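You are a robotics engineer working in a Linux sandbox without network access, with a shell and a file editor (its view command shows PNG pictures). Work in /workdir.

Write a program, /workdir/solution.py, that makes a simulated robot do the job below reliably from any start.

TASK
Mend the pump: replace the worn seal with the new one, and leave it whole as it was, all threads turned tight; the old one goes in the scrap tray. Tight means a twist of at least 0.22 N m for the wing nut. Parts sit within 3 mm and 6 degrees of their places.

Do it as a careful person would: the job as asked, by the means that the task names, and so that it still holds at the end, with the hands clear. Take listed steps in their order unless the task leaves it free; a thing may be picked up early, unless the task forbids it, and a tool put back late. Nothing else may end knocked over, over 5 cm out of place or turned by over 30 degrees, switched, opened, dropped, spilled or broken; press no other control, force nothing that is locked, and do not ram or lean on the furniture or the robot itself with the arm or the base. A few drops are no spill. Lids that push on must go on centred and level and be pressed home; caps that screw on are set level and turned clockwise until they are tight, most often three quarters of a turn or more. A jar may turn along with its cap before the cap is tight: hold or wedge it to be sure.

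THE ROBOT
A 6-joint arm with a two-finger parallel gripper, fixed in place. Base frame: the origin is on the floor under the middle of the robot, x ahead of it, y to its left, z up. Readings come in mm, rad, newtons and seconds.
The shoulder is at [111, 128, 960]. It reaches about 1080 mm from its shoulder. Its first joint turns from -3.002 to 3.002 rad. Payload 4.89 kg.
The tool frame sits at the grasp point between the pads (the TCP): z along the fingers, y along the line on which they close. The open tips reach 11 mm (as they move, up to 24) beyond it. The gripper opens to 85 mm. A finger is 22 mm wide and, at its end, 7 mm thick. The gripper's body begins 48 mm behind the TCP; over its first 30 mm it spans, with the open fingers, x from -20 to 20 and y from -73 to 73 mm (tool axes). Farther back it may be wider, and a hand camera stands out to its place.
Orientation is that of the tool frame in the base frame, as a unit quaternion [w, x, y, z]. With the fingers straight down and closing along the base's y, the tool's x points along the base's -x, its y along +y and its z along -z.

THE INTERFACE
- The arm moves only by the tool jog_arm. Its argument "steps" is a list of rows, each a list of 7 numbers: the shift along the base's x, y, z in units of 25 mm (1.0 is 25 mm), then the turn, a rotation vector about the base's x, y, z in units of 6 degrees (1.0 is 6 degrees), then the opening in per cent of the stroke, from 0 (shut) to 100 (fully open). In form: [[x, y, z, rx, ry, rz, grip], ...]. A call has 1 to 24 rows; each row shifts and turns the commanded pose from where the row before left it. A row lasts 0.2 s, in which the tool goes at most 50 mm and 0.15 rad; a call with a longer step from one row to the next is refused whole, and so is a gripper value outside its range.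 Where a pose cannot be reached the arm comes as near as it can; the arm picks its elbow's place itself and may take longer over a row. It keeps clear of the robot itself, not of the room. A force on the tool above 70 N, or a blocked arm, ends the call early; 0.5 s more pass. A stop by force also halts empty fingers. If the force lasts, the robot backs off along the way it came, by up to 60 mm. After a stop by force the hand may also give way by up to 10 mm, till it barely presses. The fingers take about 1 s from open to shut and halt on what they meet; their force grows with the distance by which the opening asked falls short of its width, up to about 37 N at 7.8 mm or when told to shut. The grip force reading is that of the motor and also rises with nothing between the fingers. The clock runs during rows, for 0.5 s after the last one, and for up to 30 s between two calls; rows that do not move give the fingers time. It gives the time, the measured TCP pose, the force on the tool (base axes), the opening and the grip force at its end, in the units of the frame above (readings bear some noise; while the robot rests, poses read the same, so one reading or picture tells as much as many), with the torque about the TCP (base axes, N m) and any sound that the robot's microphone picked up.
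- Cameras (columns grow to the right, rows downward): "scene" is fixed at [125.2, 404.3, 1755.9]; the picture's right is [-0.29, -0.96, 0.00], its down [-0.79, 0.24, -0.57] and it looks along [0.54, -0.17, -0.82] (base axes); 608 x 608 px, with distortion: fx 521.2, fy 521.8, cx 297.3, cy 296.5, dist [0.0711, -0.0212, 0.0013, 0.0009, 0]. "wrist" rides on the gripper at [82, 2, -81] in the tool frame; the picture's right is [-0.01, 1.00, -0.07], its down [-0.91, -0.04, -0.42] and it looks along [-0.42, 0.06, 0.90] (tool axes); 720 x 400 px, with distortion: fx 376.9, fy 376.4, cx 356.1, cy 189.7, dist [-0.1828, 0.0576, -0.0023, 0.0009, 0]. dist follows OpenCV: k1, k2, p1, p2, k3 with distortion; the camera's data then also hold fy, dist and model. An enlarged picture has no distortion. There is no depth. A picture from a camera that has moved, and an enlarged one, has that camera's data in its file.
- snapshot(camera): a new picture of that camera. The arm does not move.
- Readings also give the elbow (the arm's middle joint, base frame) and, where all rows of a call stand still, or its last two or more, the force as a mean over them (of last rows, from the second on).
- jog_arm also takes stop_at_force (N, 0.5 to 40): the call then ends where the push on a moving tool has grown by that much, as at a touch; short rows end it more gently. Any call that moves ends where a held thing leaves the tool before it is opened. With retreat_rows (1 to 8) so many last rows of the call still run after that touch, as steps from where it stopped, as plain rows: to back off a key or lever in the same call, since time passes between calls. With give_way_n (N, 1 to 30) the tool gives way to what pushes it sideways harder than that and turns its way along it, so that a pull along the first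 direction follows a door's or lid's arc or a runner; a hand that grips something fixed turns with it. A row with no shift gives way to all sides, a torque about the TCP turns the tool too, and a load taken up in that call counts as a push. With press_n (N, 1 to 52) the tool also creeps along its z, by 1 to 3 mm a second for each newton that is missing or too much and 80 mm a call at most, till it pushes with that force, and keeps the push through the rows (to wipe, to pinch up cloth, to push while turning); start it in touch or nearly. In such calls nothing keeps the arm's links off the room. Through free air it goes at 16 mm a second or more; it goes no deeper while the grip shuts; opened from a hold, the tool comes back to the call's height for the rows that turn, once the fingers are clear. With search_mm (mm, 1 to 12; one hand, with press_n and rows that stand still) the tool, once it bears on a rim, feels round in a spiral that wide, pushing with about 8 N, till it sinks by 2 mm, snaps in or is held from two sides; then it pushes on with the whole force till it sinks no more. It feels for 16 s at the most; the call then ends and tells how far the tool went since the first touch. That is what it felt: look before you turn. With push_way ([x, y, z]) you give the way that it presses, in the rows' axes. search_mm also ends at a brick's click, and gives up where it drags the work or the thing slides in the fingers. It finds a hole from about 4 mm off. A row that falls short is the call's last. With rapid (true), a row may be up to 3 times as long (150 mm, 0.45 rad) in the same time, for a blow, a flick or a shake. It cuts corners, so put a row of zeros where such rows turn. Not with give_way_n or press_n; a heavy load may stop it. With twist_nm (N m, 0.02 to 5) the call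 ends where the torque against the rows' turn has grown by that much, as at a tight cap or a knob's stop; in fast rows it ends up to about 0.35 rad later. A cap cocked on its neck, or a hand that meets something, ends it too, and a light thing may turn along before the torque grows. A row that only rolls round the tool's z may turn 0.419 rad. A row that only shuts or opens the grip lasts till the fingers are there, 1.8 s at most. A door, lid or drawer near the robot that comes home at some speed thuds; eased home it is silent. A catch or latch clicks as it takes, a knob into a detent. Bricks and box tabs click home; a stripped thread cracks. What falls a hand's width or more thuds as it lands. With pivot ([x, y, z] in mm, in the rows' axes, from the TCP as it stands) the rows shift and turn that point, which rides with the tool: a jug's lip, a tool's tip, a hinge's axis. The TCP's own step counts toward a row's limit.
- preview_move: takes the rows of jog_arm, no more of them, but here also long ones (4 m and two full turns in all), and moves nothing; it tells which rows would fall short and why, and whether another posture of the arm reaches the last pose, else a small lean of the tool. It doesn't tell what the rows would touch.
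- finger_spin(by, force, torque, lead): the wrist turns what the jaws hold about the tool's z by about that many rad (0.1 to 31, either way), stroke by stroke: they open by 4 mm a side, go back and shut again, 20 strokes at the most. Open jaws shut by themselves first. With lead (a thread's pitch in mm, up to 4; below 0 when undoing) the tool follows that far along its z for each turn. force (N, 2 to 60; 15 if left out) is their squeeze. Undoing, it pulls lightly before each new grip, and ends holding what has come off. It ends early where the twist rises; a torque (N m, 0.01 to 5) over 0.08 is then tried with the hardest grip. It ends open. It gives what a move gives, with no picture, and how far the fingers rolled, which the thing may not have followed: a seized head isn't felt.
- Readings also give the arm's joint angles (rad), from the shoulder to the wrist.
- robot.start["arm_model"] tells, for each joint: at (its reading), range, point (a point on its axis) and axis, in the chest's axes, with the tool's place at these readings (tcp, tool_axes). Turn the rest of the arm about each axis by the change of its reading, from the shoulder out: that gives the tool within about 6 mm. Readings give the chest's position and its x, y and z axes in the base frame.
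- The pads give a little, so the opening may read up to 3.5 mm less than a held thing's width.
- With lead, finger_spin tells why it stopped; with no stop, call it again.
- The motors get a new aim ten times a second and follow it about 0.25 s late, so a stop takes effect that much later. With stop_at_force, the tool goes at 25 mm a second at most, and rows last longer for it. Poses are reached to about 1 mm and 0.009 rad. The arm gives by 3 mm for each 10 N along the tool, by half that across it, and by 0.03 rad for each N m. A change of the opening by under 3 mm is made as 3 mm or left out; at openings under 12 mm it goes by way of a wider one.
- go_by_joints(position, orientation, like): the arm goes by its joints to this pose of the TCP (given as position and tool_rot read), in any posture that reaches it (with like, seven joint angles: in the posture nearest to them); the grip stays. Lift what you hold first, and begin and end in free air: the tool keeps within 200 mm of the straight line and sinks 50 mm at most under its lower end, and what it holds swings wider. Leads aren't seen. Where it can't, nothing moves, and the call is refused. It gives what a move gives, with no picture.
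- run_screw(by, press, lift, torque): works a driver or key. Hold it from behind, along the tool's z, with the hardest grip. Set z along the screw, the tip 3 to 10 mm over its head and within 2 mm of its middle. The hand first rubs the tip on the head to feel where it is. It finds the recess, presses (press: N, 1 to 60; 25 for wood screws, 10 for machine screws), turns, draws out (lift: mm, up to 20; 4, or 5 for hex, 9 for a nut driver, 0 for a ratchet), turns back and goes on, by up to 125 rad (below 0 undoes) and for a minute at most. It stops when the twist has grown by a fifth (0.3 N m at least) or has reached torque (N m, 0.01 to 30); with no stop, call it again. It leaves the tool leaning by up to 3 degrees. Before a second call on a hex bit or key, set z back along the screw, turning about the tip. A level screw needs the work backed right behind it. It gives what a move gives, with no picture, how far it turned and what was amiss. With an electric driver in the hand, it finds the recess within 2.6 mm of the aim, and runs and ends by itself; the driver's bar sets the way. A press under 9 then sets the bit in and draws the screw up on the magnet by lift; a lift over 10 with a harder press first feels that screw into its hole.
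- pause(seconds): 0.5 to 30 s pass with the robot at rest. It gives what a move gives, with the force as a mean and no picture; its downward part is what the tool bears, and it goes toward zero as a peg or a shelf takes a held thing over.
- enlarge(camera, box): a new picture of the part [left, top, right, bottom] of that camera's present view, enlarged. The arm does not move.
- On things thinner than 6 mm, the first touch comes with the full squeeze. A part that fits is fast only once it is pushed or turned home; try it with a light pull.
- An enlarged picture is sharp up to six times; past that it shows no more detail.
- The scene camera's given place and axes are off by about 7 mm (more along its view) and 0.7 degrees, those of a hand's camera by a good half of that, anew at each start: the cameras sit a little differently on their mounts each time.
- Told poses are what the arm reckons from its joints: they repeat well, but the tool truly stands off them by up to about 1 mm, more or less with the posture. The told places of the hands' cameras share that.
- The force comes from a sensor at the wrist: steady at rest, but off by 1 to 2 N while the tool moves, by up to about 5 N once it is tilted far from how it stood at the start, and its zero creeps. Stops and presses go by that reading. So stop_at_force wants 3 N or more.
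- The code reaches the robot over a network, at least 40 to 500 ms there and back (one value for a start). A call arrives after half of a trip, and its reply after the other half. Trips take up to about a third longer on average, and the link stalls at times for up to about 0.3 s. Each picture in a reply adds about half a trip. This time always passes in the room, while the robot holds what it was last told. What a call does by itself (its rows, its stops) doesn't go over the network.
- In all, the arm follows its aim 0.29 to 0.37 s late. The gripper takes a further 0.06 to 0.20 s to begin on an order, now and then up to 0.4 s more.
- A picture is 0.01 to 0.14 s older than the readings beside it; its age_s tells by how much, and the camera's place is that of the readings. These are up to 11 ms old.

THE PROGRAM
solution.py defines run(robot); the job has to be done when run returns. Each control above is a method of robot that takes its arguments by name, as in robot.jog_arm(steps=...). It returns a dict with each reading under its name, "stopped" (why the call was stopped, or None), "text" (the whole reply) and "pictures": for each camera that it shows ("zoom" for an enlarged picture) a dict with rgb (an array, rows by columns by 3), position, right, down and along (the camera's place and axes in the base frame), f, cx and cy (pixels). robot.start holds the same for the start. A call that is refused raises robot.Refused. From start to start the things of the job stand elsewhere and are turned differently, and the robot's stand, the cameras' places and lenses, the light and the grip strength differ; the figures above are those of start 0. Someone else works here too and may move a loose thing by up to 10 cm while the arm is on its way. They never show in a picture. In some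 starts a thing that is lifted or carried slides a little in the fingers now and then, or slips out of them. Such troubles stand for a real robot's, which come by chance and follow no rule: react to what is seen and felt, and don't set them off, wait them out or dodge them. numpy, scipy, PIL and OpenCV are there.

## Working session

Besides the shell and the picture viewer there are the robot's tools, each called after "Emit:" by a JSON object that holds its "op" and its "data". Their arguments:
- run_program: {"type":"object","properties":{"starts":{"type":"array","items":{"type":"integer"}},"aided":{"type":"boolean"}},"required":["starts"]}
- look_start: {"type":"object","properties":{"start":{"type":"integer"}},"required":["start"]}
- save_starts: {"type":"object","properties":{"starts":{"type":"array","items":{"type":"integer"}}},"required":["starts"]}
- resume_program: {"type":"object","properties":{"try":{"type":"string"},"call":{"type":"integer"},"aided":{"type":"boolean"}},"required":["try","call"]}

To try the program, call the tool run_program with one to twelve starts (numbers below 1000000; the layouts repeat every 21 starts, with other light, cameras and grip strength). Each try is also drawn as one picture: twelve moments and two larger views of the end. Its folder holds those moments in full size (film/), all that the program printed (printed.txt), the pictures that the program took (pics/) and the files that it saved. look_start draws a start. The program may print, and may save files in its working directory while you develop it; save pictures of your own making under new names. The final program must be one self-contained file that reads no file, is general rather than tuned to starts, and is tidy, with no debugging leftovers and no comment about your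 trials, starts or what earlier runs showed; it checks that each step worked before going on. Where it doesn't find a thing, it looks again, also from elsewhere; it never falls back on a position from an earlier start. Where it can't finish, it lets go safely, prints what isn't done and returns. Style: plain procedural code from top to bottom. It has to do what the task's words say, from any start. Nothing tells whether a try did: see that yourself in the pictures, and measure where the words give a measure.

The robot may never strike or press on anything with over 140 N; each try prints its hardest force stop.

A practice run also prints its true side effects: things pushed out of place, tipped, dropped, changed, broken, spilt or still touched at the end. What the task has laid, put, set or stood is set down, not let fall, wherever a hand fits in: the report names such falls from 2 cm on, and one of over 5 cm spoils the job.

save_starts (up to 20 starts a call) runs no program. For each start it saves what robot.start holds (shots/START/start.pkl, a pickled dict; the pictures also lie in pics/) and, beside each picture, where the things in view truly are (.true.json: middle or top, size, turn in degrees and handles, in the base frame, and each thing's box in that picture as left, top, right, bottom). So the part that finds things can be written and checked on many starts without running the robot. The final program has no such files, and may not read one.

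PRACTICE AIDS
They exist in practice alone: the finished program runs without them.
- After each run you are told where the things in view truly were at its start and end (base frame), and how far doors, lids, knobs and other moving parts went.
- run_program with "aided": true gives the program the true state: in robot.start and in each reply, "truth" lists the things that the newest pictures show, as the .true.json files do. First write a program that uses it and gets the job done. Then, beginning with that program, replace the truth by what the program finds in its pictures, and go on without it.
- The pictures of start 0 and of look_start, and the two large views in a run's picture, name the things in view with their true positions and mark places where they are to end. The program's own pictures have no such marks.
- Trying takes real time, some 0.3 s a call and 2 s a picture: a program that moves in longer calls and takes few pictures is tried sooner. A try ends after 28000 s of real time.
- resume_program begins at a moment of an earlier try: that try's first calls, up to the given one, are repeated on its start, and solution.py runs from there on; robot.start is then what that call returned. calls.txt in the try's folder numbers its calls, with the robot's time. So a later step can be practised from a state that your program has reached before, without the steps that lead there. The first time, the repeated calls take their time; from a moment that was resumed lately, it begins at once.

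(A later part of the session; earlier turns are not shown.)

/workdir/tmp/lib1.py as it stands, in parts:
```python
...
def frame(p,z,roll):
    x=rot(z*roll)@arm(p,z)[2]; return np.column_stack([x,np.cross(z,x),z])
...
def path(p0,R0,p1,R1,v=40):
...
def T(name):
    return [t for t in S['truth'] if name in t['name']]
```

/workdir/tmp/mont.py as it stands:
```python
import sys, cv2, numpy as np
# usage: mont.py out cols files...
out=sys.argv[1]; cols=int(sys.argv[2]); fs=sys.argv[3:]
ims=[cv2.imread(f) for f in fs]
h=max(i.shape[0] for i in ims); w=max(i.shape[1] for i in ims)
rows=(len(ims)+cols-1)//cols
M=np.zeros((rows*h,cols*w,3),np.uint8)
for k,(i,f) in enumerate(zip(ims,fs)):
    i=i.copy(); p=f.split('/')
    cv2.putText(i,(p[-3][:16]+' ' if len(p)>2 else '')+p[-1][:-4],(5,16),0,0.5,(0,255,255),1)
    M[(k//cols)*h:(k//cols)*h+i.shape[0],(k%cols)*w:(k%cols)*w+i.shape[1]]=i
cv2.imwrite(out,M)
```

View /workdir/tmp/m.png

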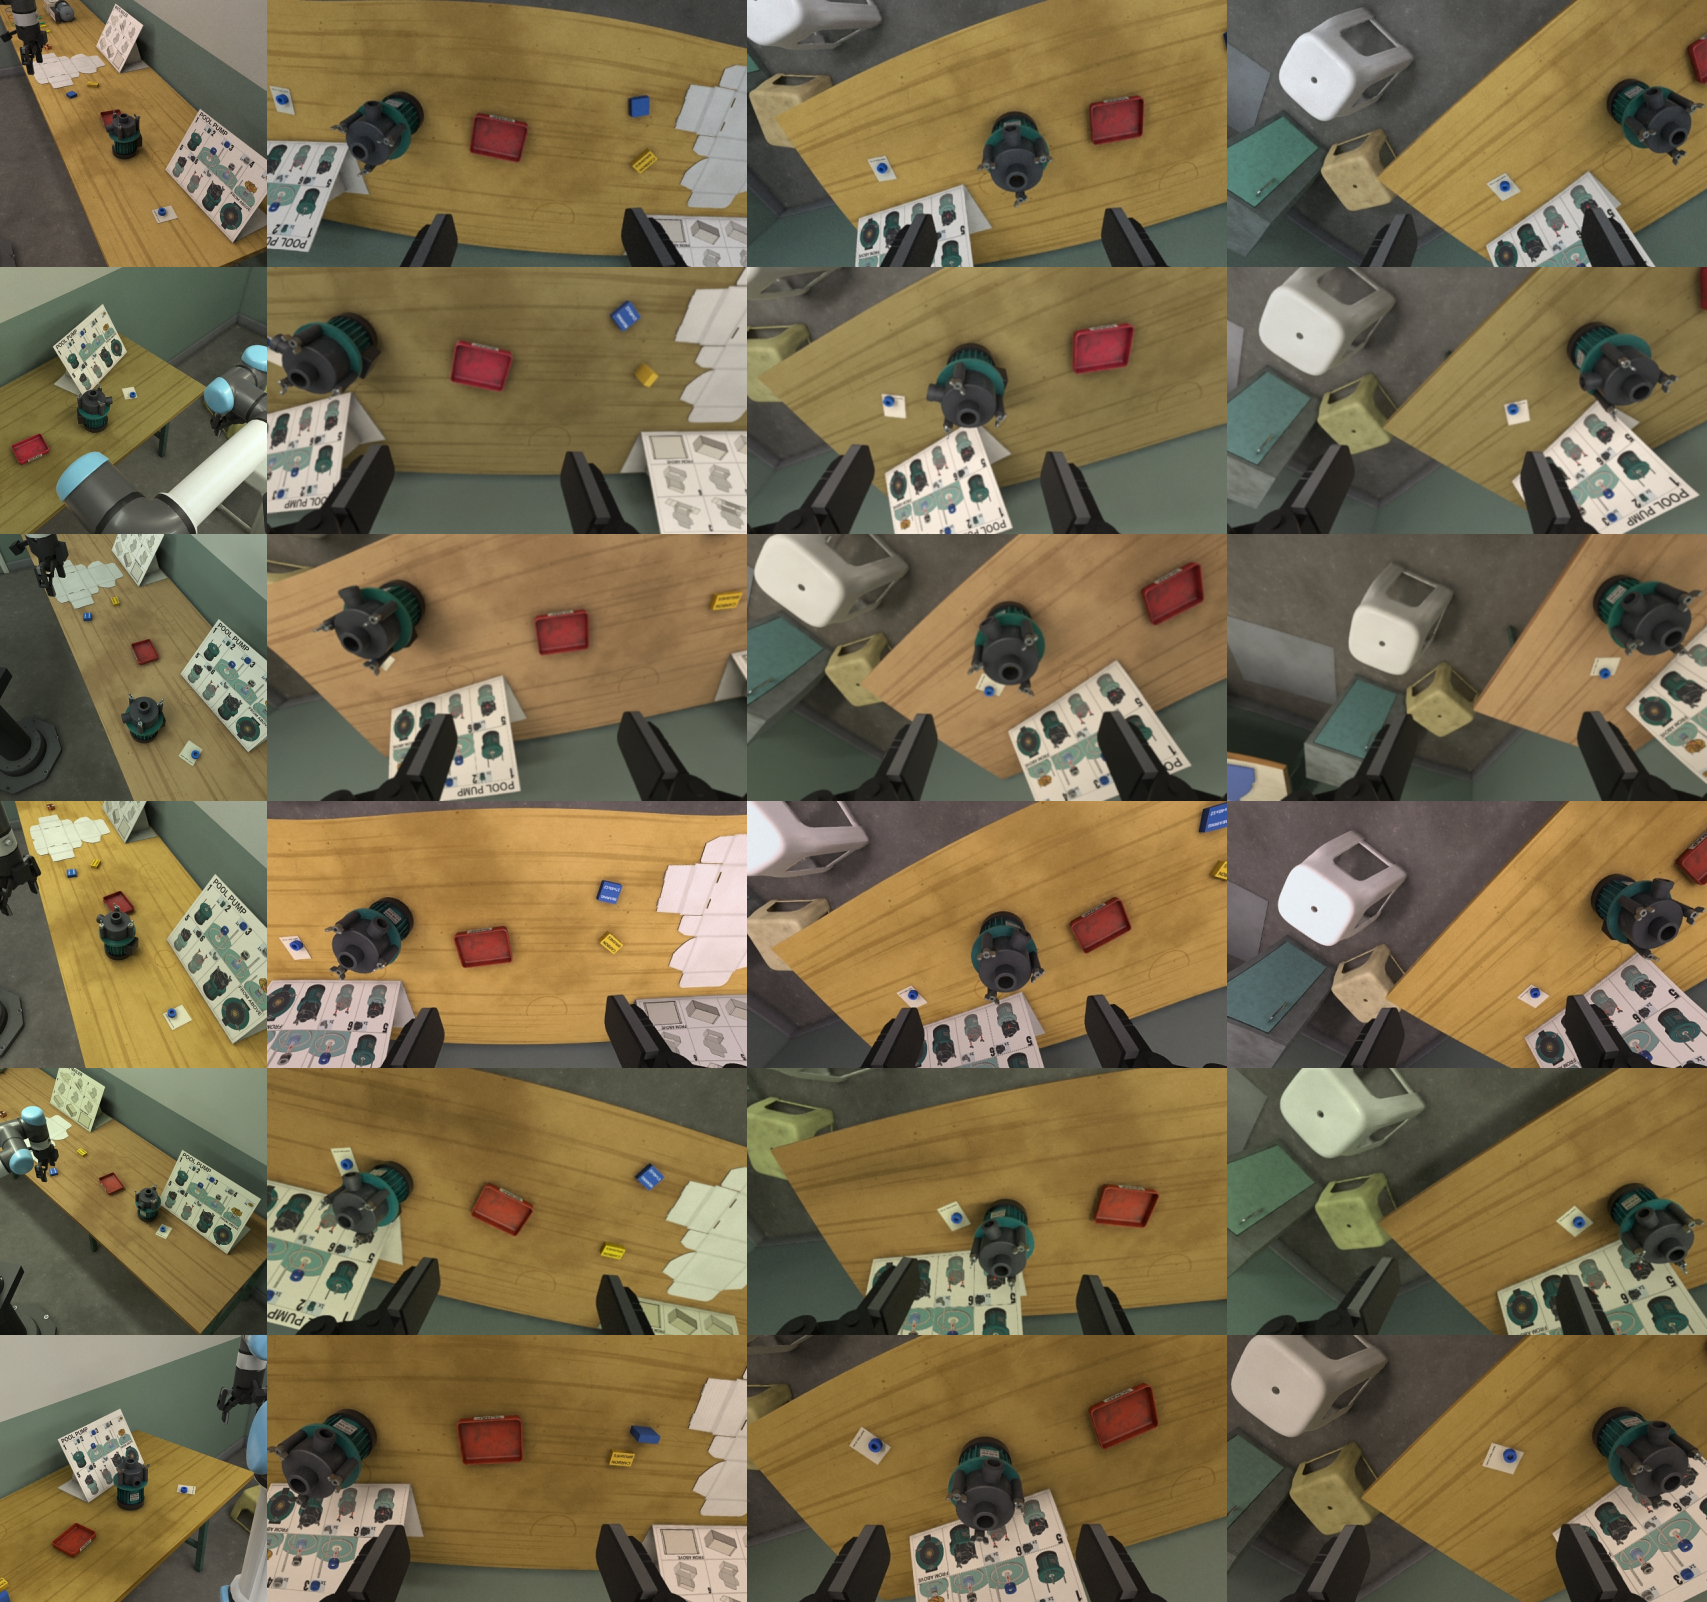

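View /workdir/tmp/m2.png

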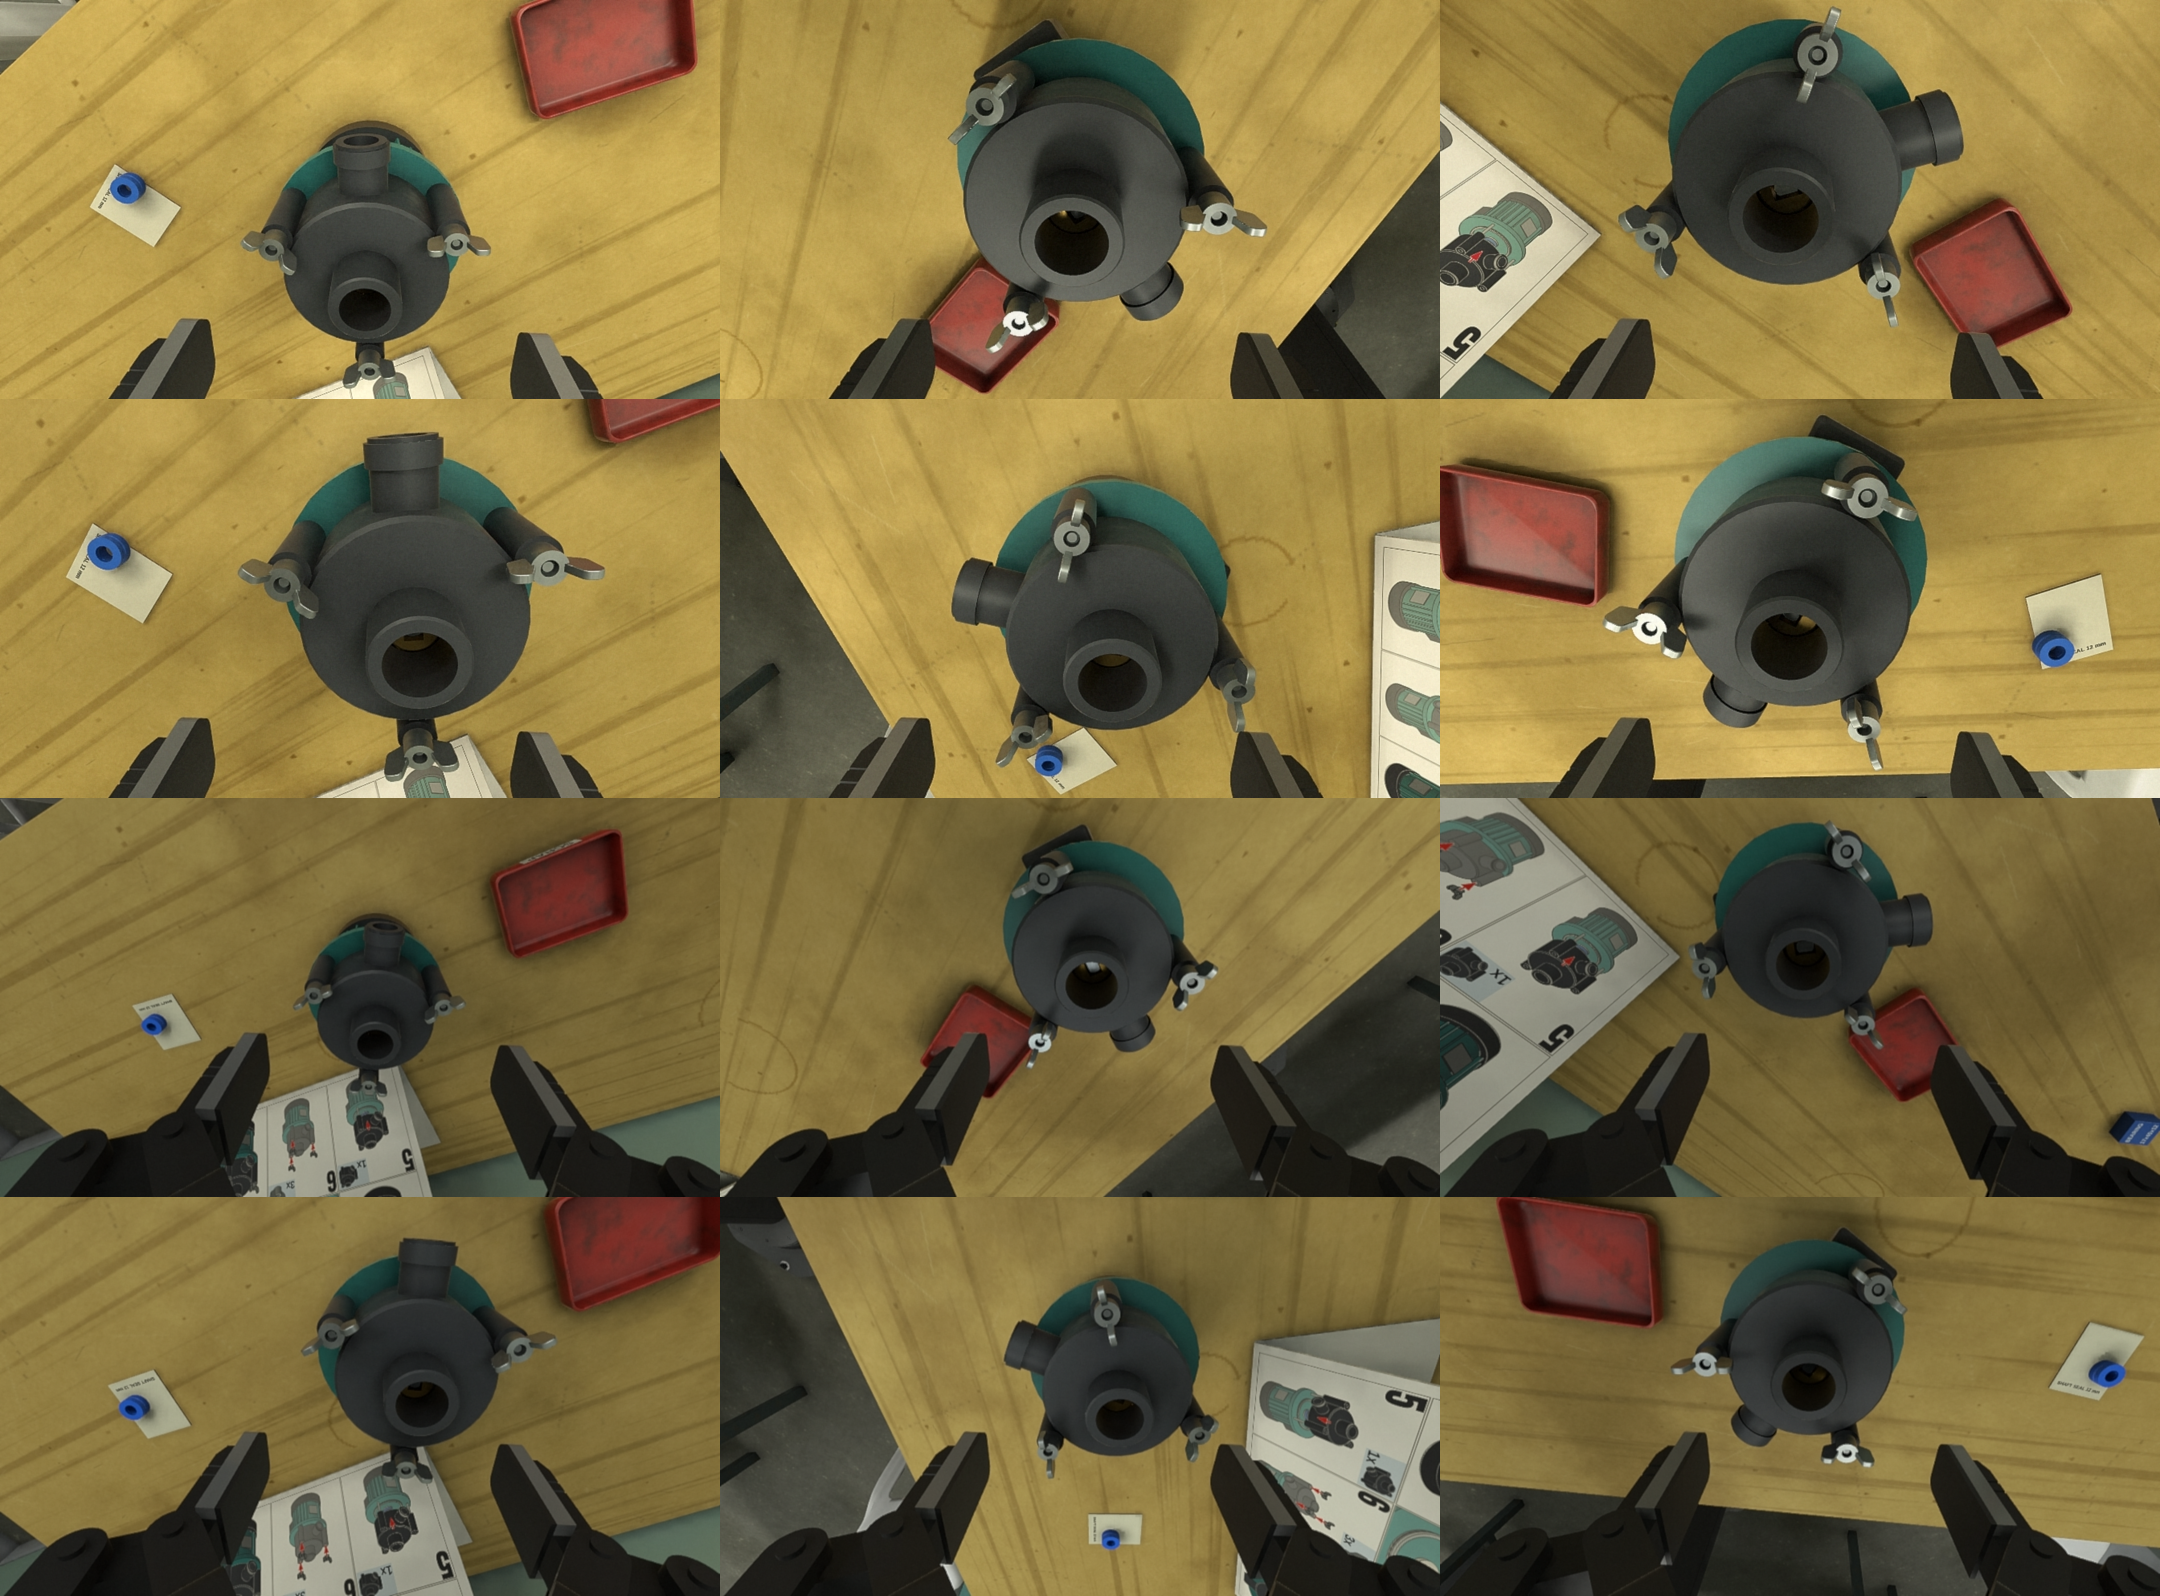

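```bash
cd /workdir && cat > tmp/v3.py <<'E'
import pickle, numpy as np, json
for s in range(12):
    D=pickle.load(open(f'runs/011_start{s}/data.pkl','rb'))
    a=D['start']['truth']
    out=[]
    for b in (D['truth'],D['truth2']):
        for t in b:
            c=np.array(t.get('centre',t.get('top')))
            d=[np.linalg.norm(c-np.array(u.get('centre',u.get('top')))) for u in a if u['name']==t['name']]
            if d and min(d)>1.5: out.append((t['name'],round(min(d))))
    g=lambda n:[t['size'] for t in a if n in t['name']][:1]
    p=D['start']['pictures']['wrist']; r=D['start']
    from scipy.spatial.transform import Rotation as Rot
    q=r['tool_rot']; R=Rot.from_quat(q[1:]+q[:1]).as_matrix()
    print(s,out,g('motor'),g('casing'),g('nut'),g('new seal'),g('tray'),'f',p['f'],np.round(R.T@(np.array(p['position'])-r['position'])),np.round(R.T@p['along'],2))
print(D['cal'][0][1].keys(), type(D['cal'][0][1]['rgb']),type(D['cal'][0][1]['position']),D['cal'][0][1]['position'])
print(set(t['name'] for s in range(12) for t in pickle.load(open(f'runs/011_start{s}/data.pkl','rb'))['truth2']))
E
python3 tmp/v3.py; python3 tmp/mont.py tmp/m.png 3 runs/007_start5/pics/154*.png runs/007_start5/pics/164*.png runs/008_start5/pics/181*.png runs/008_start5/pics/197*.png runs/009_start5/pics/{197,207,215,219,244,248,254}*.png runs/005_start8/pics/080*.png
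```

```text
0 [] [[147.0, 154.0, 192.0]] [[129.0, 157.0, 86.0]] [[35.0, 15.0, 22.0]] [[30.0, 30.0, 15.0]] [[118.0, 88.0]] f 376.9 [ 81.   1. -80.] [-0.42  0.06  0.9 ]
1 [] [[137.0, 144.0, 180.0]] [[121.0, 147.0, 81.0]] [[33.0, 14.0, 20.0]] [[28.0, 28.0, 14.0]] [[123.0, 90.0]] f 443.0 [ 84.   1. -83.] [-0.36 -0.04  0.93]
2 [] [[132.0, 139.0, 173.0]] [[116.0, 141.0, 78.0]] [[32.0, 14.0, 19.0]] [[27.0, 27.0, 14.0]] [[117.0, 93.0]] f 429.6 [ 81.   2. -80.] [-0.38 -0.06  0.92]
3 [] [[141.0, 148.0, 184.0]] [[124.0, 151.0, 83.0]] [[34.0, 14.0, 21.0]] [[29.0, 29.0, 14.0]] [[117.0, 93.0]] f 386.6 [ 84.   0. -82.] [-0.41  0.02  0.91]
4 [] [[126.0, 132.0, 164.0]] [[110.0, 134.0, 74.0]] [[30.0, 13.0, 18.0]] [[26.0, 26.0, 13.0]] [[118.0, 92.0]] f 340.5 [ 77.  -7. -79.] [-0.43  0.    0.9 ]
5 [] [[142.0, 149.0, 185.0]] [[124.0, 152.0, 83.0]] [[34.0, 15.0, 21.0]] [[29.0, 29.0, 15.0]] [[119.0, 89.0]] f 389.6 [ 75.   4. -78.] [-0.5  -0.02  0.87]
6 [] [[129.0, 135.0, 168.0]] [[113.0, 138.0, 76.0]] [[31.0, 13.0, 19.0]] [[26.0, 26.0, 13.0]] [[118.0, 93.0]] f 368.5 [ 84.   1. -80.] [-0.37 -0.06  0.93]
7 [] [[135.0, 142.0, 176.0]] [[118.0, 144.0, 79.0]] [[32.0, 14.0, 20.0]] [[28.0, 28.0, 14.0]] [[121.0, 94.0]] f 359.5 [ 81.   3. -77.] [-0.5   0.01  0.86]
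8 [] [[138.0, 145.0, 181.0]] [[121.0, 148.0, 81.0]] [[33.0, 14.0, 20.0]] [[28.0, 28.0, 14.0]] [[118.0, 93.0]] f 335.5 [ 81.  -6. -76.] [-0.48 -0.03  0.87]
9 [] [[132.0, 139.0, 173.0]] [[116.0, 141.0, 78.0]] [[32.0, 14.0, 19.0]] [[27.0, 27.0, 14.0]] [[124.0, 88.0]] f 351.9 [ 78.   5. -80.] [-0.38 -0.05  0.92]
10 [] [[131.0, 138.0, 171.0]] [[115.0, 140.0, 77.0]] [[32.0, 13.0, 19.0]] [[27.0, 27.0, 13.0]] [[124.0, 92.0]] f 358.2 [ 82.  -0. -80.] [-0.41 -0.06  0.91]
11 [] [[136.0, 143.0, 178.0]] [[119.0, 145.0, 80.0]] [[33.0, 14.0, 20.0]] [[28.0, 28.0, 14.0]] [[122.0, 93.0]] f 404.8 [ 75.   1. -79.] [-0.45 -0.01  0.89]
dict_keys(['position', 'right', 'down', 'along', 'f', 'cx', 'cy', 'age_s', 'rgb']) <class 'numpy.ndarray'> <class 'numpy.ndarray'> [ 662.7  309.1 1117.4]
{'pool pump motor', 'tray', 'wing nut', 'brass impeller', 'seal card', 'scrap tray', 'pump casing', 'new seal', 'pump leaflet'}
```

View /workdir/tmp/m.png

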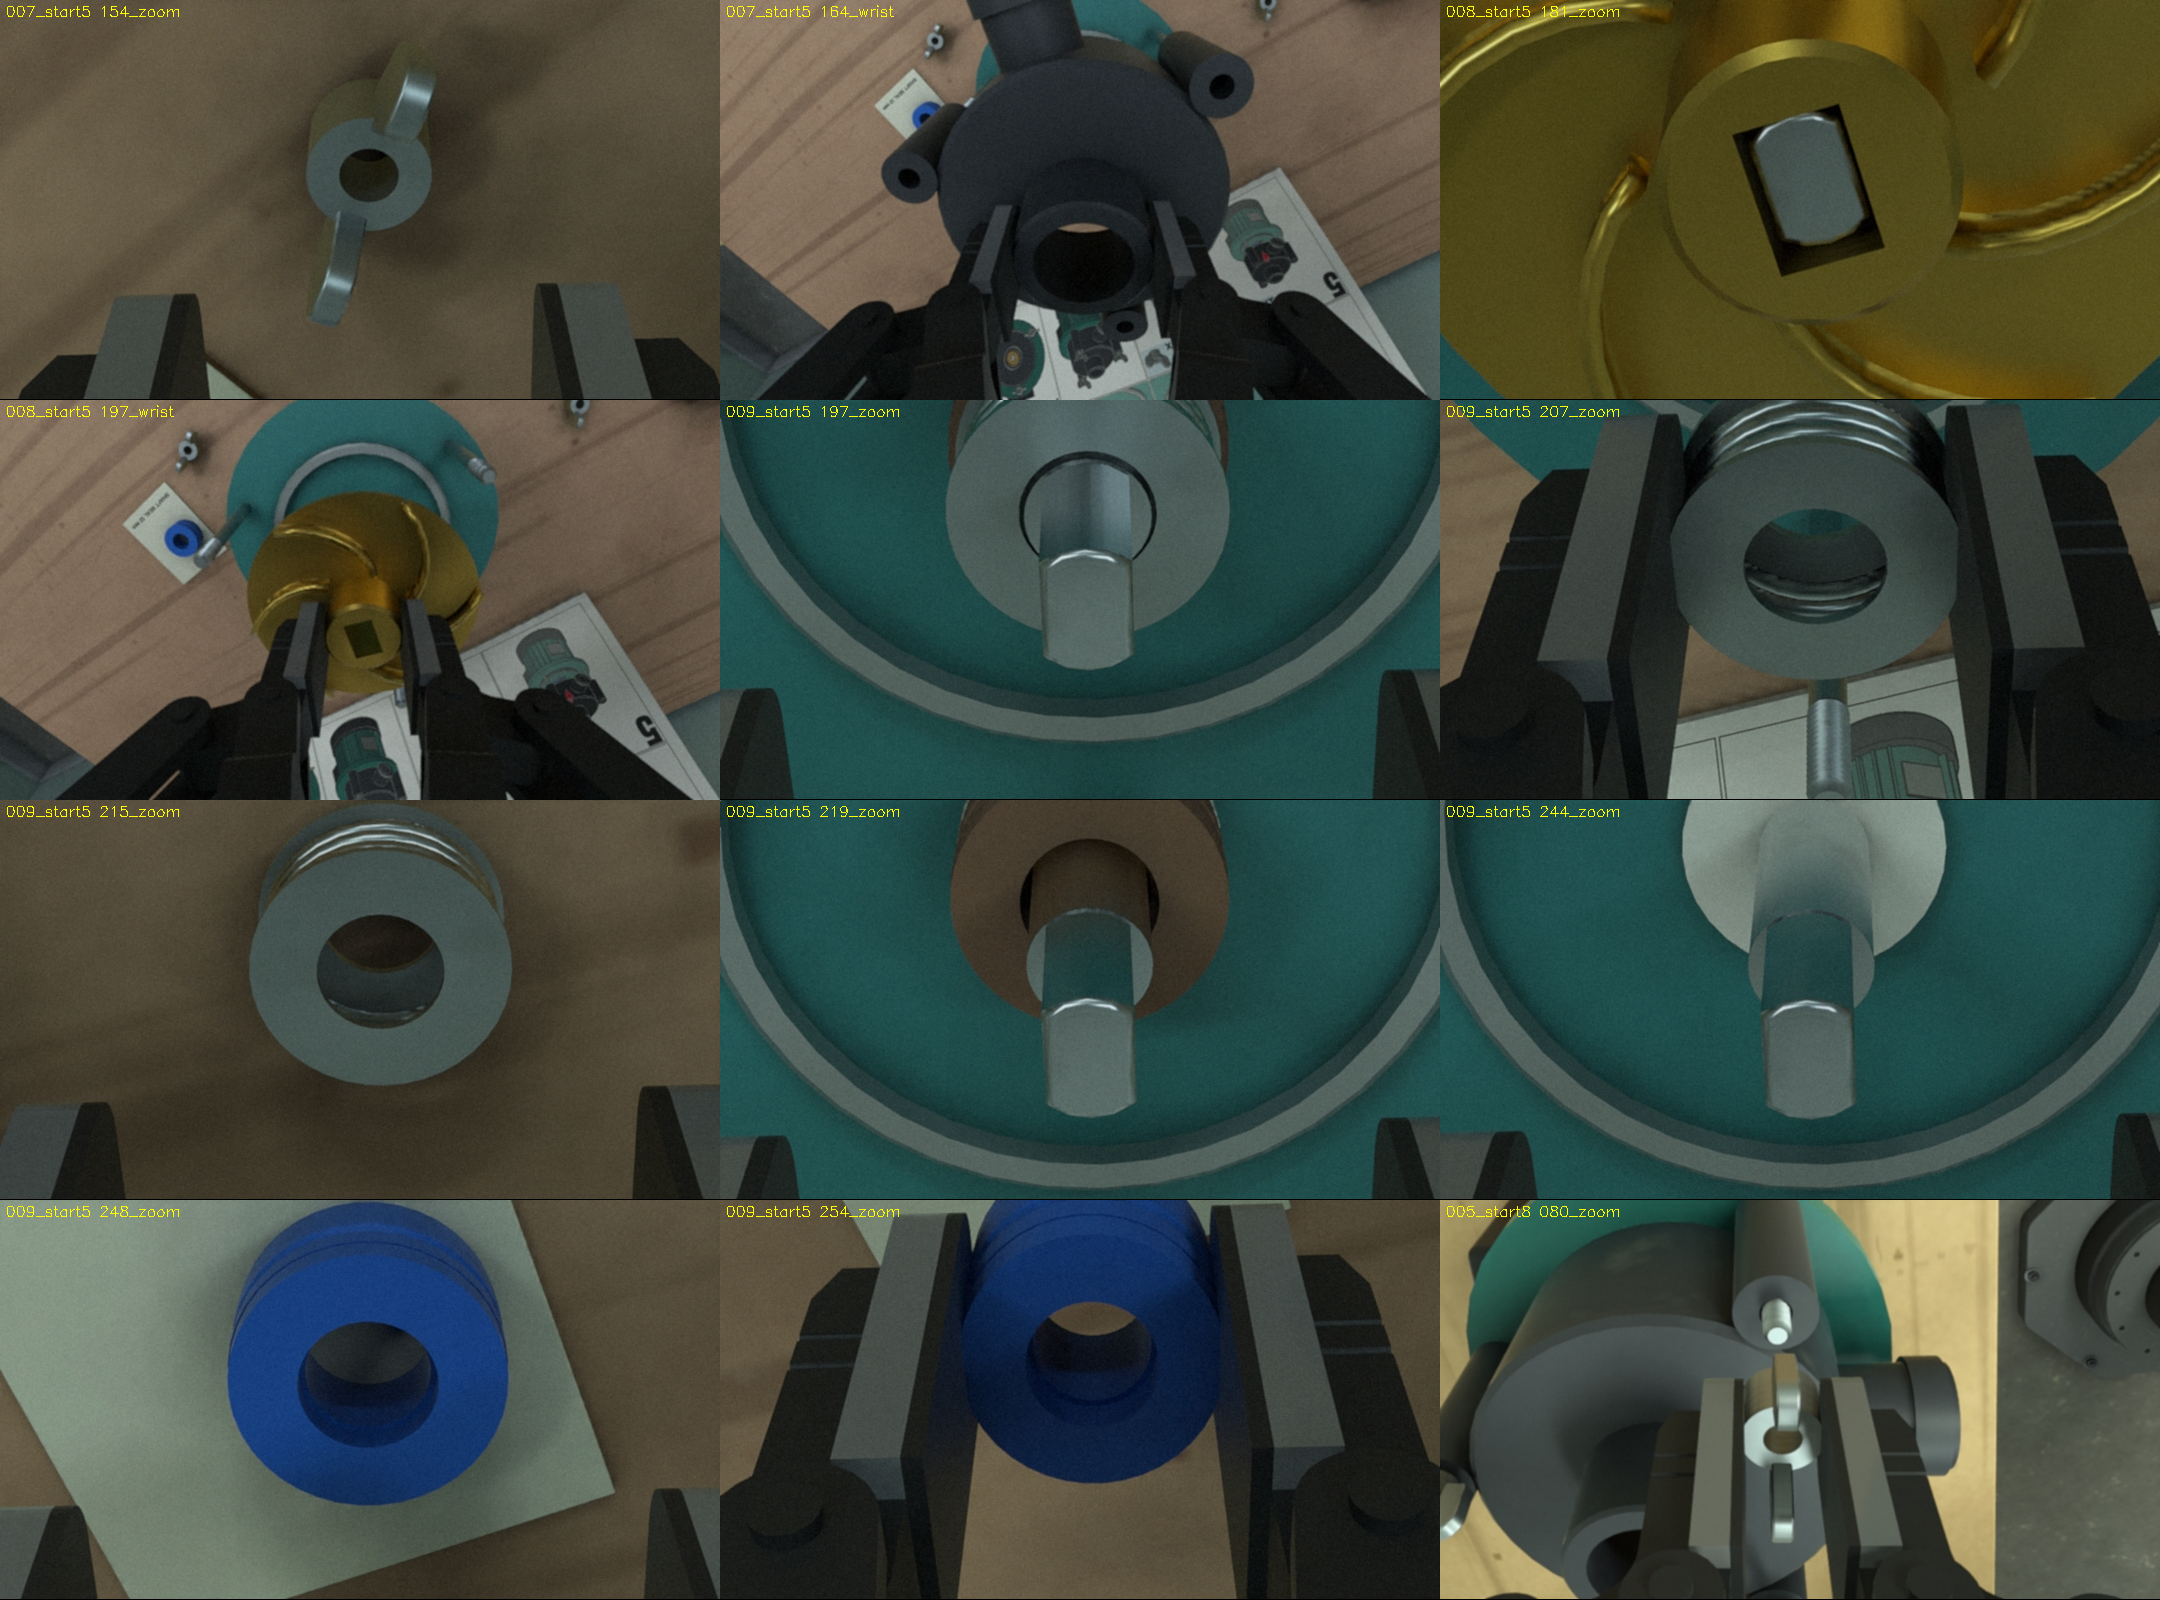

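```bash
mkdir -p /workdir/src && cd /workdir && cat > src/a_core.py <<'E'
"""Replaces the shaft seal of a pool pump. Units are mm, rad, N and N m, in the robot's base frame."""
import cv2
import numpy as np
from scipy import ndimage
from scipy.spatial.transform import Rotation

UP = np.array([0.0, 0.0, 1.0])
TURN = 2 * np.pi

# What is known of the arm (readings, commanded pose, camera error) and of the work.
arm = {"bias": np.zeros(6)}
work = {}


# ---------------------------------------------------------------- geometry

def unit(v):
    return np.asarray(v, float) / np.linalg.norm(v, axis=-1, keepdims=True)


def rot(vector):
    return Rotation.from_rotvec(vector).as_matrix()


def rotvec(matrix):
    return Rotation.from_matrix(matrix).as_rotvec()


def heading(angle):
    return np.stack([np.cos(angle), np.sin(angle), np.zeros_like(angle)], -1)


def wrap(angle, period=TURN):
    return (angle + period / 2) % period - period / 2


def apart(a, b):
    return np.hypot(a[..., 0] - b[..., 0], a[..., 1] - b[..., 1])


def axes_of(pose):
    """A part's pose is [x, y, z of its foot, tilt about x, tilt about y, yaw, scale]."""
    return rot([pose[3], pose[4], 0]) @ rot(UP * pose[5])


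def placed(pose, points):
    return pose[:3] + pose[6] * np.asarray(points, float) @ axes_of(pose).T


def tip_depth(width):
    """How far the finger tips reach beyond the TCP at this opening."""
    return np.sqrt(57.15 ** 2 - (width / 2 - 6.3) ** 2) - 33.05


# ---------------------------------------------------------------- shapes

def circle(radius, z, centre=(0, 0, 0), count=None):
    """Edge samples: each row is a point and the edge's direction there."""
    count = count or int(12 * np.sqrt(radius))
    angles = (np.arange(count) + 0.5) * TURN / count
    return np.hstack([centre + radius * heading(angles) + z * UP, heading(angles + TURN / 4)])


def line(corners, spacing=1.5):
    rows = []
    for a, b in zip(np.array(corners[:-1], float), np.array(corners[1:], float)):
        count = max(1, round(np.linalg.norm(b - a) / spacing))
        rows += [[*(a + (b - a) * (i + 0.5) / count), *unit(b - a)] for i in range(count)]
    return np.array(rows)


def rectangle(length, width, z, spacing):
    return line([(i * length / 2, j * width / 2, z) for i, j in ((1, 1), (-1, 1), (-1, -1), (1, -1), (1, 1))], spacing)


def tube(inner, outer, low, high, centre=(0, 0, 0)):
    """An upright solid that hides the edges behind it."""
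    return centre[0], centre[1], inner, outer, low, high

E
cat > src/c_vision.py <<'E'

# ---------------------------------------------------------------- vision

def make_view(picture, position, axes, width):
    """A picture without distortion, its edge strengths and the hand's state when it was taken."""
    rgb, f, centre = np.asarray(picture["rgb"], np.uint8), picture["f"], np.array([picture["cx"], picture["cy"]])
    valid = np.ones(rgb.shape[:2], np.uint8)
    if picture.get("dist") is not None:
        lens = np.array([[f, 0, centre[0]], [0, picture.get("fy", f), centre[1]], [0, 0, 1]])
        centre = centre + [60, 30]
        ideal = np.array([[f, 0, centre[0]], [0, f, centre[1]], [0, 0, 1]])
        maps = cv2.initUndistortRectifyMap(lens, np.array(picture["dist"], float), None, ideal,
                                           (rgb.shape[1] + 120, rgb.shape[0] + 60), cv2.CV_32FC1)
        rgb = cv2.remap(rgb, *maps, cv2.INTER_LINEAR, borderMode=cv2.BORDER_REPLICATE)
        valid = cv2.remap(valid, *maps, cv2.INTER_NEAREST)
    tone = np.log(rgb.astype(np.float32) + 25)
    return {"rgb": rgb, "valid": valid, "tone": tone, "slopes": slopes(tone, 1.1), "f": f, "centre": centre,
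            "eye": np.array(picture["position"], float),
            "axes": np.array([picture["right"], picture["down"], picture["along"]], float),
            "hand": (position, axes, width)}


def slopes(tone, blur):
    smooth = cv2.GaussianBlur(tone, (0, 0), blur)
    return cv2.Scharr(smooth, -1, 1, 0, scale=1 / 32), cv2.Scharr(smooth, -1, 0, 1, scale=1 / 32)


def camera(view, bias=None):
    bias = arm["bias"] if bias is None else bias
    return view["eye"] + bias[:3] @ view["axes"], rot(bias[3:]) @ view["axes"]


def project(view, points, bias=None):
    eye, axes = camera(view, bias)
    local = (points - eye) @ axes.T
    return view["centre"] + view["f"] * local[..., :2] / np.maximum(local[..., 2:], 1)


def cast(view, pixel, z):
    """The point at height z that a pixel shows."""
    eye, axes = camera(view)
    ray = np.append((pixel - view["centre"]) / view["f"], 1) @ axes
    return eye + ray * (z - eye[2]) / ray[2]


def pixels_per_mm(view, point):
    return view["f"] / max((point - view["eye"]) @ view["axes"][2], 30)


def sample(image, pixels):
    pixels = np.clip(pixels, -1e4, 1e4).astype(np.float32)
    return cv2.remap(image, pixels[..., 0], pixels[..., 1], cv2.INTER_LINEAR)


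def in_sight(view, points):
    """Which points are inside the picture and not behind the fingers."""
    position, axes, width = view["hand"]
    eye, local = (camera(view)[0] - position) @ axes, (points - position) @ axes
    seen = sample(view["valid"], project(view, points).reshape(len(points), -1, 2)).reshape(points.shape[:-1]) > 0
    for x in (-12, -6, 0, 6, 12):
        share = (eye[0] - x) / np.maximum(eye[0] - local[..., 0], 1e-3)
        crossing = eye + (local - eye) * share[..., None]
        outward, back = np.abs(crossing[..., 1]) - width / 2, tip_depth(width) + 1 - crossing[..., 2]
        seen &= ~((share < 1.03) & (back > 0) & (outward > -0.7) & (outward < 10 + 0.8 * back))
    return seen


def visible_edges(view, shape, pose):
    """The shape's edge samples that neither the hand nor the shape itself hides."""
    points = shape["edges"][:, :3]
    eye = (camera(view)[0] - pose[:3]) @ axes_of(pose) / pose[6]
    steps = points[:, None] + unit(eye - points)[:, None] * np.geomspace(1.5, 150, 40)[:, None]
    seen = in_sight(view, placed(pose, points))
    for x, y, inner, outer, low, high in shape["solids"]:
        radius = np.hypot(steps[..., 0] - x, steps[..., 1] - y)
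        inside = (radius >= inner + 0.2 * (inner > 0)) & (radius < outer - 0.2)
        seen &= ~(inside & (steps[..., 2] > low) & (steps[..., 2] < high)).any(1)
    return shape["edges"][seen]


def edge_pixels(view, edges, pose, bias=None):
    """Where edge samples lie in the picture, and the edges' normals there."""
    pixels = project(view, placed(pose, edges[:, :3]), bias)
    along = project(view, placed(pose, edges[:, :3] + 0.1 * edges[:, 3:]), bias) - pixels
    return pixels, unit(along[:, ::-1] * [1, -1] + 1e-9)


def nearest_edges(view, pixels, normals, reach):
    """Offset along each normal to the best edge within reach, and that edge's strength."""
    offsets = np.arange(-np.ceil(reach) - 0.5, np.ceil(reach) + 0.6, 0.5)
    spots = pixels[:, None] + normals[:, None] * offsets[:, None]
    across = sum(sample(slope, spots) * normals[:, None, i, None] for i, slope in enumerate(view["slopes"]))
    strength = np.sqrt((across ** 2).mean(2))
    before, middle, after = strength[:, :-2], strength[:, 1:-1], strength[:, 2:]
    merit = (middle > before) * (middle >= after) * middle / (middle + 0.04)
    best = np.arange(len(pixels)), (merit * np.exp(-(offsets[1:-1] / reach) ** 2)).argmax(1)
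    bend = np.minimum(before[best] + after[best] - 2 * middle[best], -1e-9)
    fine = np.clip(0.25 * (before[best] - after[best]) / bend, -0.25, 0.25)
    return offsets[1:-1][best[1]] + fine, middle[best] * (merit[best] > 0)


def fit(views, shape, pose, doubt, slack, bias_doubt=np.zeros(6)):
    """Pulls the shape onto the pictures' edges from up to slack mm off.

    doubt is how uncertain each number of the pose is (0 keeps it). With bias_doubt the error of the
    camera's mounting is solved for as well, and kept.
    """
    start, doubt = np.concatenate([pose, arm["bias"]]), np.concatenate([doubt, bias_doubt])
    state, free = start.copy(), np.flatnonzero(doubt)
    for step, share in enumerate((1, 1, 0.7, 0.5, 0.35, 0.25, 0.15, 0.1, 0, 0)):
        if step % 4 == 0:
            shown = [(view, visible_edges(view, shape, state[:7])) for view in views]
        normal, pull = np.eye(len(free)), (start - state)[free] / doubt[free]
        for view, edges in shown:
            if not len(edges):
                continue
            scale = pixels_per_mm(view, placed(state[:7], edges[:, :3].mean(0)))
            reach = max(slack * share * scale, 0.3 * scale, 2)
            pixels, normals = edge_pixels(view, edges, state[:7], state[7:])
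            offset, strength = nearest_edges(view, pixels, normals, reach)
            weight = strength ** 2 / (strength ** 2 + 0.02 ** 2) / (1 + (4 * offset / reach) ** 2) / (reach / 2)
            columns = []
            for i in free:
                nudged = state + 1e-3 * doubt * (np.arange(13) == i)
                moved = project(view, placed(nudged[:7], edges[:, :3]), nudged[7:]) - pixels
                columns.append(1e3 * (moved * normals).sum(1))
            weighted = np.array(columns) * weight
            normal += weighted @ np.transpose(columns)
            pull += weighted @ offset
        state[free] += np.linalg.solve(normal, pull) * doubt[free]
    arm["bias"] = state[7:]
    return state[:7]


def support(views, shape, pose, tolerance=0.25):
    """The share of the shape's visible edges that the pictures really show."""
    hits = []
    for view in views:
        edges = visible_edges(view, shape, pose)
        if len(edges):
            reach = max(tolerance * pixels_per_mm(view, placed(pose, edges[:, :3].mean(0))), 1)
            offset, strength = nearest_edges(view, *edge_pixels(view, edges, pose), 2 * reach)
            hits += list((np.abs(offset) < reach) & (strength > 0.015))
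    return np.sum(hits) / max(len(hits), 0.3 * len(shape["edges"]))


def edge_maps(view, shrink):
    """How much of an edge there is at each pixel of the shrunken picture, for eight directions."""
    small = cv2.resize(view["tone"], None, fx=shrink, fy=shrink, interpolation=cv2.INTER_AREA)
    along_x, along_y = slopes(small, 0.8)
    maps = np.array([np.sqrt(((np.cos(a) * along_x + np.sin(a) * along_y) ** 2).mean(2))
                     for a in np.arange(8, dtype=np.float32) * np.pi / 8])
    maps = np.maximum(maps - np.roll(maps, 4, 0), 0)
    return np.pad(maps / (maps + 0.04), ((0, 0), (1, 1), (1, 1)))


def search(views, shape, guesses, reach, step, keep=1):
    """Slides each guessed pose level by up to reach mm; gives the best-matching poses."""
    span = np.arange(-int(reach / step), int(reach / step) + 1) * step
    shifts = np.stack(np.meshgrid(span, span, [0.0], indexing="ij"), -1).reshape(-1, 3)
    scores = np.zeros((len(guesses), len(shifts)))
    for view in views:
        shrink = min(1.0, 1.2 / step / pixels_per_mm(view, placed(guesses[0], shape["edges"][:, :3].mean(0))))
        maps = edge_maps(view, shrink)
        for score, guess in zip(scores, guesses):
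            edges = visible_edges(view, shape, guess)
            edges = edges[::1 + len(edges) // 120]
            normals = edge_pixels(view, edges, guess)[1]
            ways = np.round(np.arctan2(normals[:, 1], normals[:, 0]) * 8 / np.pi).astype(int) % 8
            for point, way in zip(placed(guess, edges[:, :3]), ways):
                column, row = ((project(view, point + shifts) + 0.5) * shrink + 1).astype(int).T
                score += maps[way, row.clip(0, maps.shape[1] - 1), column.clip(0, maps.shape[2] - 1)] / len(edges)
    found = []
    for _ in range(keep):
        which, where = np.unravel_index(scores.argmax(), scores.shape)
        found.append(guesses[which] + np.append(shifts[where], np.zeros(4)))
        scores[:, apart(shifts, shifts[where]) < 4 * step] = -1
    return found

E
cat > tmp/dv.py <<'E'
import pickle, json, glob, os, sys, time
for _f in sorted(glob.glob('/workdir/src/[a-y]_*.py')): exec(compile(open(_f).read(),_f,'exec'))
np.set_printoptions(precision=2,suppress=True,linewidth=200)
def quat(q): return Rotation.from_quat([q[1],q[2],q[3],q[0]]).as_matrix()
def V(r,p): return make_view(p,np.array(r['position']),quat(r['tool_rot']),r['width'])
def load(s): return pickle.load(open(sorted(glob.glob(f'/workdir/runs/*_start{s}/data.pkl'))[0],'rb'))
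def true_pump(tr):
    mo=[t for t in tr if 'motor' in t['name']][0]; k=mo['size'][2]/185; y=np.radians(mo['yaw']+90)
    c=np.array(mo['centre'])-3.6*k*heading(y)
    n=[t['centre'] for t in tr if t['name']=='wing nut']
    if len(n)==3 and np.hypot(*(np.mean(n,0)-c)[:2])<2: c=(c+3*np.mean(n,0))/4
    return np.array([c[0],c[1],mo['foot_top_z'][0],0,0,y,k])
def draw(view,shape,pose,im=None,z=2,col=(0,0,255)):
    if im is None: im=cv2.resize(view['rgb'][...,::-1],None,fx=z,fy=z,interpolation=cv2.INTER_CUBIC).copy()
    e=visible_edges(view,shape,pose)
    for u in project(view,placed(pose,e[:,:3])): cv2.circle(im,tuple(int(x) for x in np.round(((u+0.5)*z-0.5)*8)),9,col,-1,cv2.LINE_AA,3)
    return im
def crop(view,im,X,h,z=2,size=None):
    u=(project(view,np.array(X))+0.5)*z; h=int(h*pixels_per_mm(view,X)*z)
    c=cv2.getRectSubPix(im,(2*h,2*h),(float(u[0]),float(u[1])))
    return cv2.resize(c,(size,size),interpolation=cv2.INTER_AREA if size<2*h else cv2.INTER_CUBIC) if size else c
def mont(ims,cols,out='/workdir/tmp/m.png'):
    h=max(i.shape[0] for i in ims); w=max(i.shape[1] for i in ims); M=np.zeros((-(-len(ims)//cols)*h,cols*w,3),np.uint8)
    for k,i in enumerate(ims): M[k//cols*h:k//cols*h+i.shape[0],k%cols*w:k%cols*w+i.shape[1]]=i
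    cv2.imwrite(out,M)
def fileview(path):
    j=json.load(open(path[:-4]+'.json')); j['rgb']=cv2.imread(path)[...,::-1].copy(); return j
E
cat > tmp/t1.py <<'E'
exec(open('/workdir/tmp/dv.py').read())
G={'flange':(71,120),'body':(50,176),'inlet':(20,204),'bore':(14,204)}
def shape(G):
    st=[60.3*heading(i*TURN/3) for i in range(3)]
    return dict(edges=np.vstack([circle(*g) for g in G.values()]),solids=[tube(0,50,121,175),tube(14,19.5,170,203)]+[tube(0,9,121,190,s) for s in st]+[tube(0,17,132,165,(-65,0,0))])
ims=[]
for s in (1,4,5,7):
    D=load(s); vs=[V(*x) for x in D['cal']]; t=true_pump(D['start']['truth']); arm['bias']=np.zeros(6)
    sh=shape(G); t0=time.time()
    p=fit(vs,sh,t,[5,5,5,0,0,0,0.05],6,[4,4,4,.008,.008,.008])
    print(s,p-t,p[6],arm['bias'][:3],np.degrees(arm['bias'][3:]),support(vs,sh,p),time.time()-t0)
    for n,g in G.items():
        one=dict(sh,edges=circle(g[0],g[1]))
        q=fit(vs,one,p,[1,1,30,0,0,0,0.1],0.8)
        print('   ',n,(q-p)[:2],'r %.2f z %.2f'%(g[0]*q[6]/p[6],(q[2]+g[1]*q[6]-p[2])/p[6]),support(vs,one,q))
    if s==1: ims=[crop(v,draw(v,sh,p,z=3),placed(p,[0,0,160]),85,3,1000) for v in vs[2:4]]
mont(ims,2)
E
python3 tmp/t1.py
```

```text
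1 [-0.25 -0.03 -6.11  0.    0.    0.    0.01] 0.9875515034192023 [-1.53  5.49 -1.35] [-2.88 -0.91  0.1 ] 0.35502530730296455 0.11580252647399902
    flange [ 0.04 -0.05] r 70.81 z 120.00 0.64
    body [-0.05  0.12] r 50.01 z 177.33 0.4870259481037924
    inlet [ 0.04 -0.24] r 20.07 z 203.81 0.2672955974842767
    bore [ 0.13 -0.22] r 13.93 z 204.25 0.2878787878787879
4 [ 0.42  0.01 -2.51  0.    0.    0.   -0.01] 0.8805018150554355 [ 0.37  0.03 -2.17] [-0.14 -0.07  0.11] 0.7305218012866334 0.11839127540588379
    flange [0.06 0.01] r 71.00 z 119.22 0.8773584905660378
    body [-0.12  0.01] r 49.88 z 175.78 0.6887550200803213
    inlet [0.58 0.06] r 20.13 z 203.70 0.6194968553459119
    bore [ 0.08 -0.07] r 14.36 z 203.86 0.9962121212121212
5 [ 0.1  -0.16  4.81  0.    0.    0.   -0.02] 0.9788936711694713 [ 0.41 -6.16  0.14] [2.59 0.15 0.36] 0.26365054602184085 0.11460685729980469
    flange [ 0.13 -0.06] r 71.33 z 115.92 0.7298578199052133
    body [0.29 0.05] r 50.41 z 175.20 0.26639344262295084
    inlet [-0.03 -0.09] r 19.86 z 204.02 0.22955974842767296
    bore [-0.14  0.29] r 13.90 z 202.99 0.23484848484848486
7 [-0.   -0.17 -3.93  0.    0.    0.    0.03] 0.9774320644696481 [ 1.4  -1.23 -4.41] [-0.52 -0.17  0.12] 0.46221570066030815 0.11115884780883789
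    flange [0.21 0.5 ] r 70.42 z 119.90 0.7058823529411765
    body [0.2  0.07] r 50.89 z 174.67 0.7079107505070994
    inlet [ 0.05 -0.23] r 20.37 z 204.73 0.5849056603773585
    bore [0.28 0.08] r 13.84 z 205.99 0.7537878787878788
```

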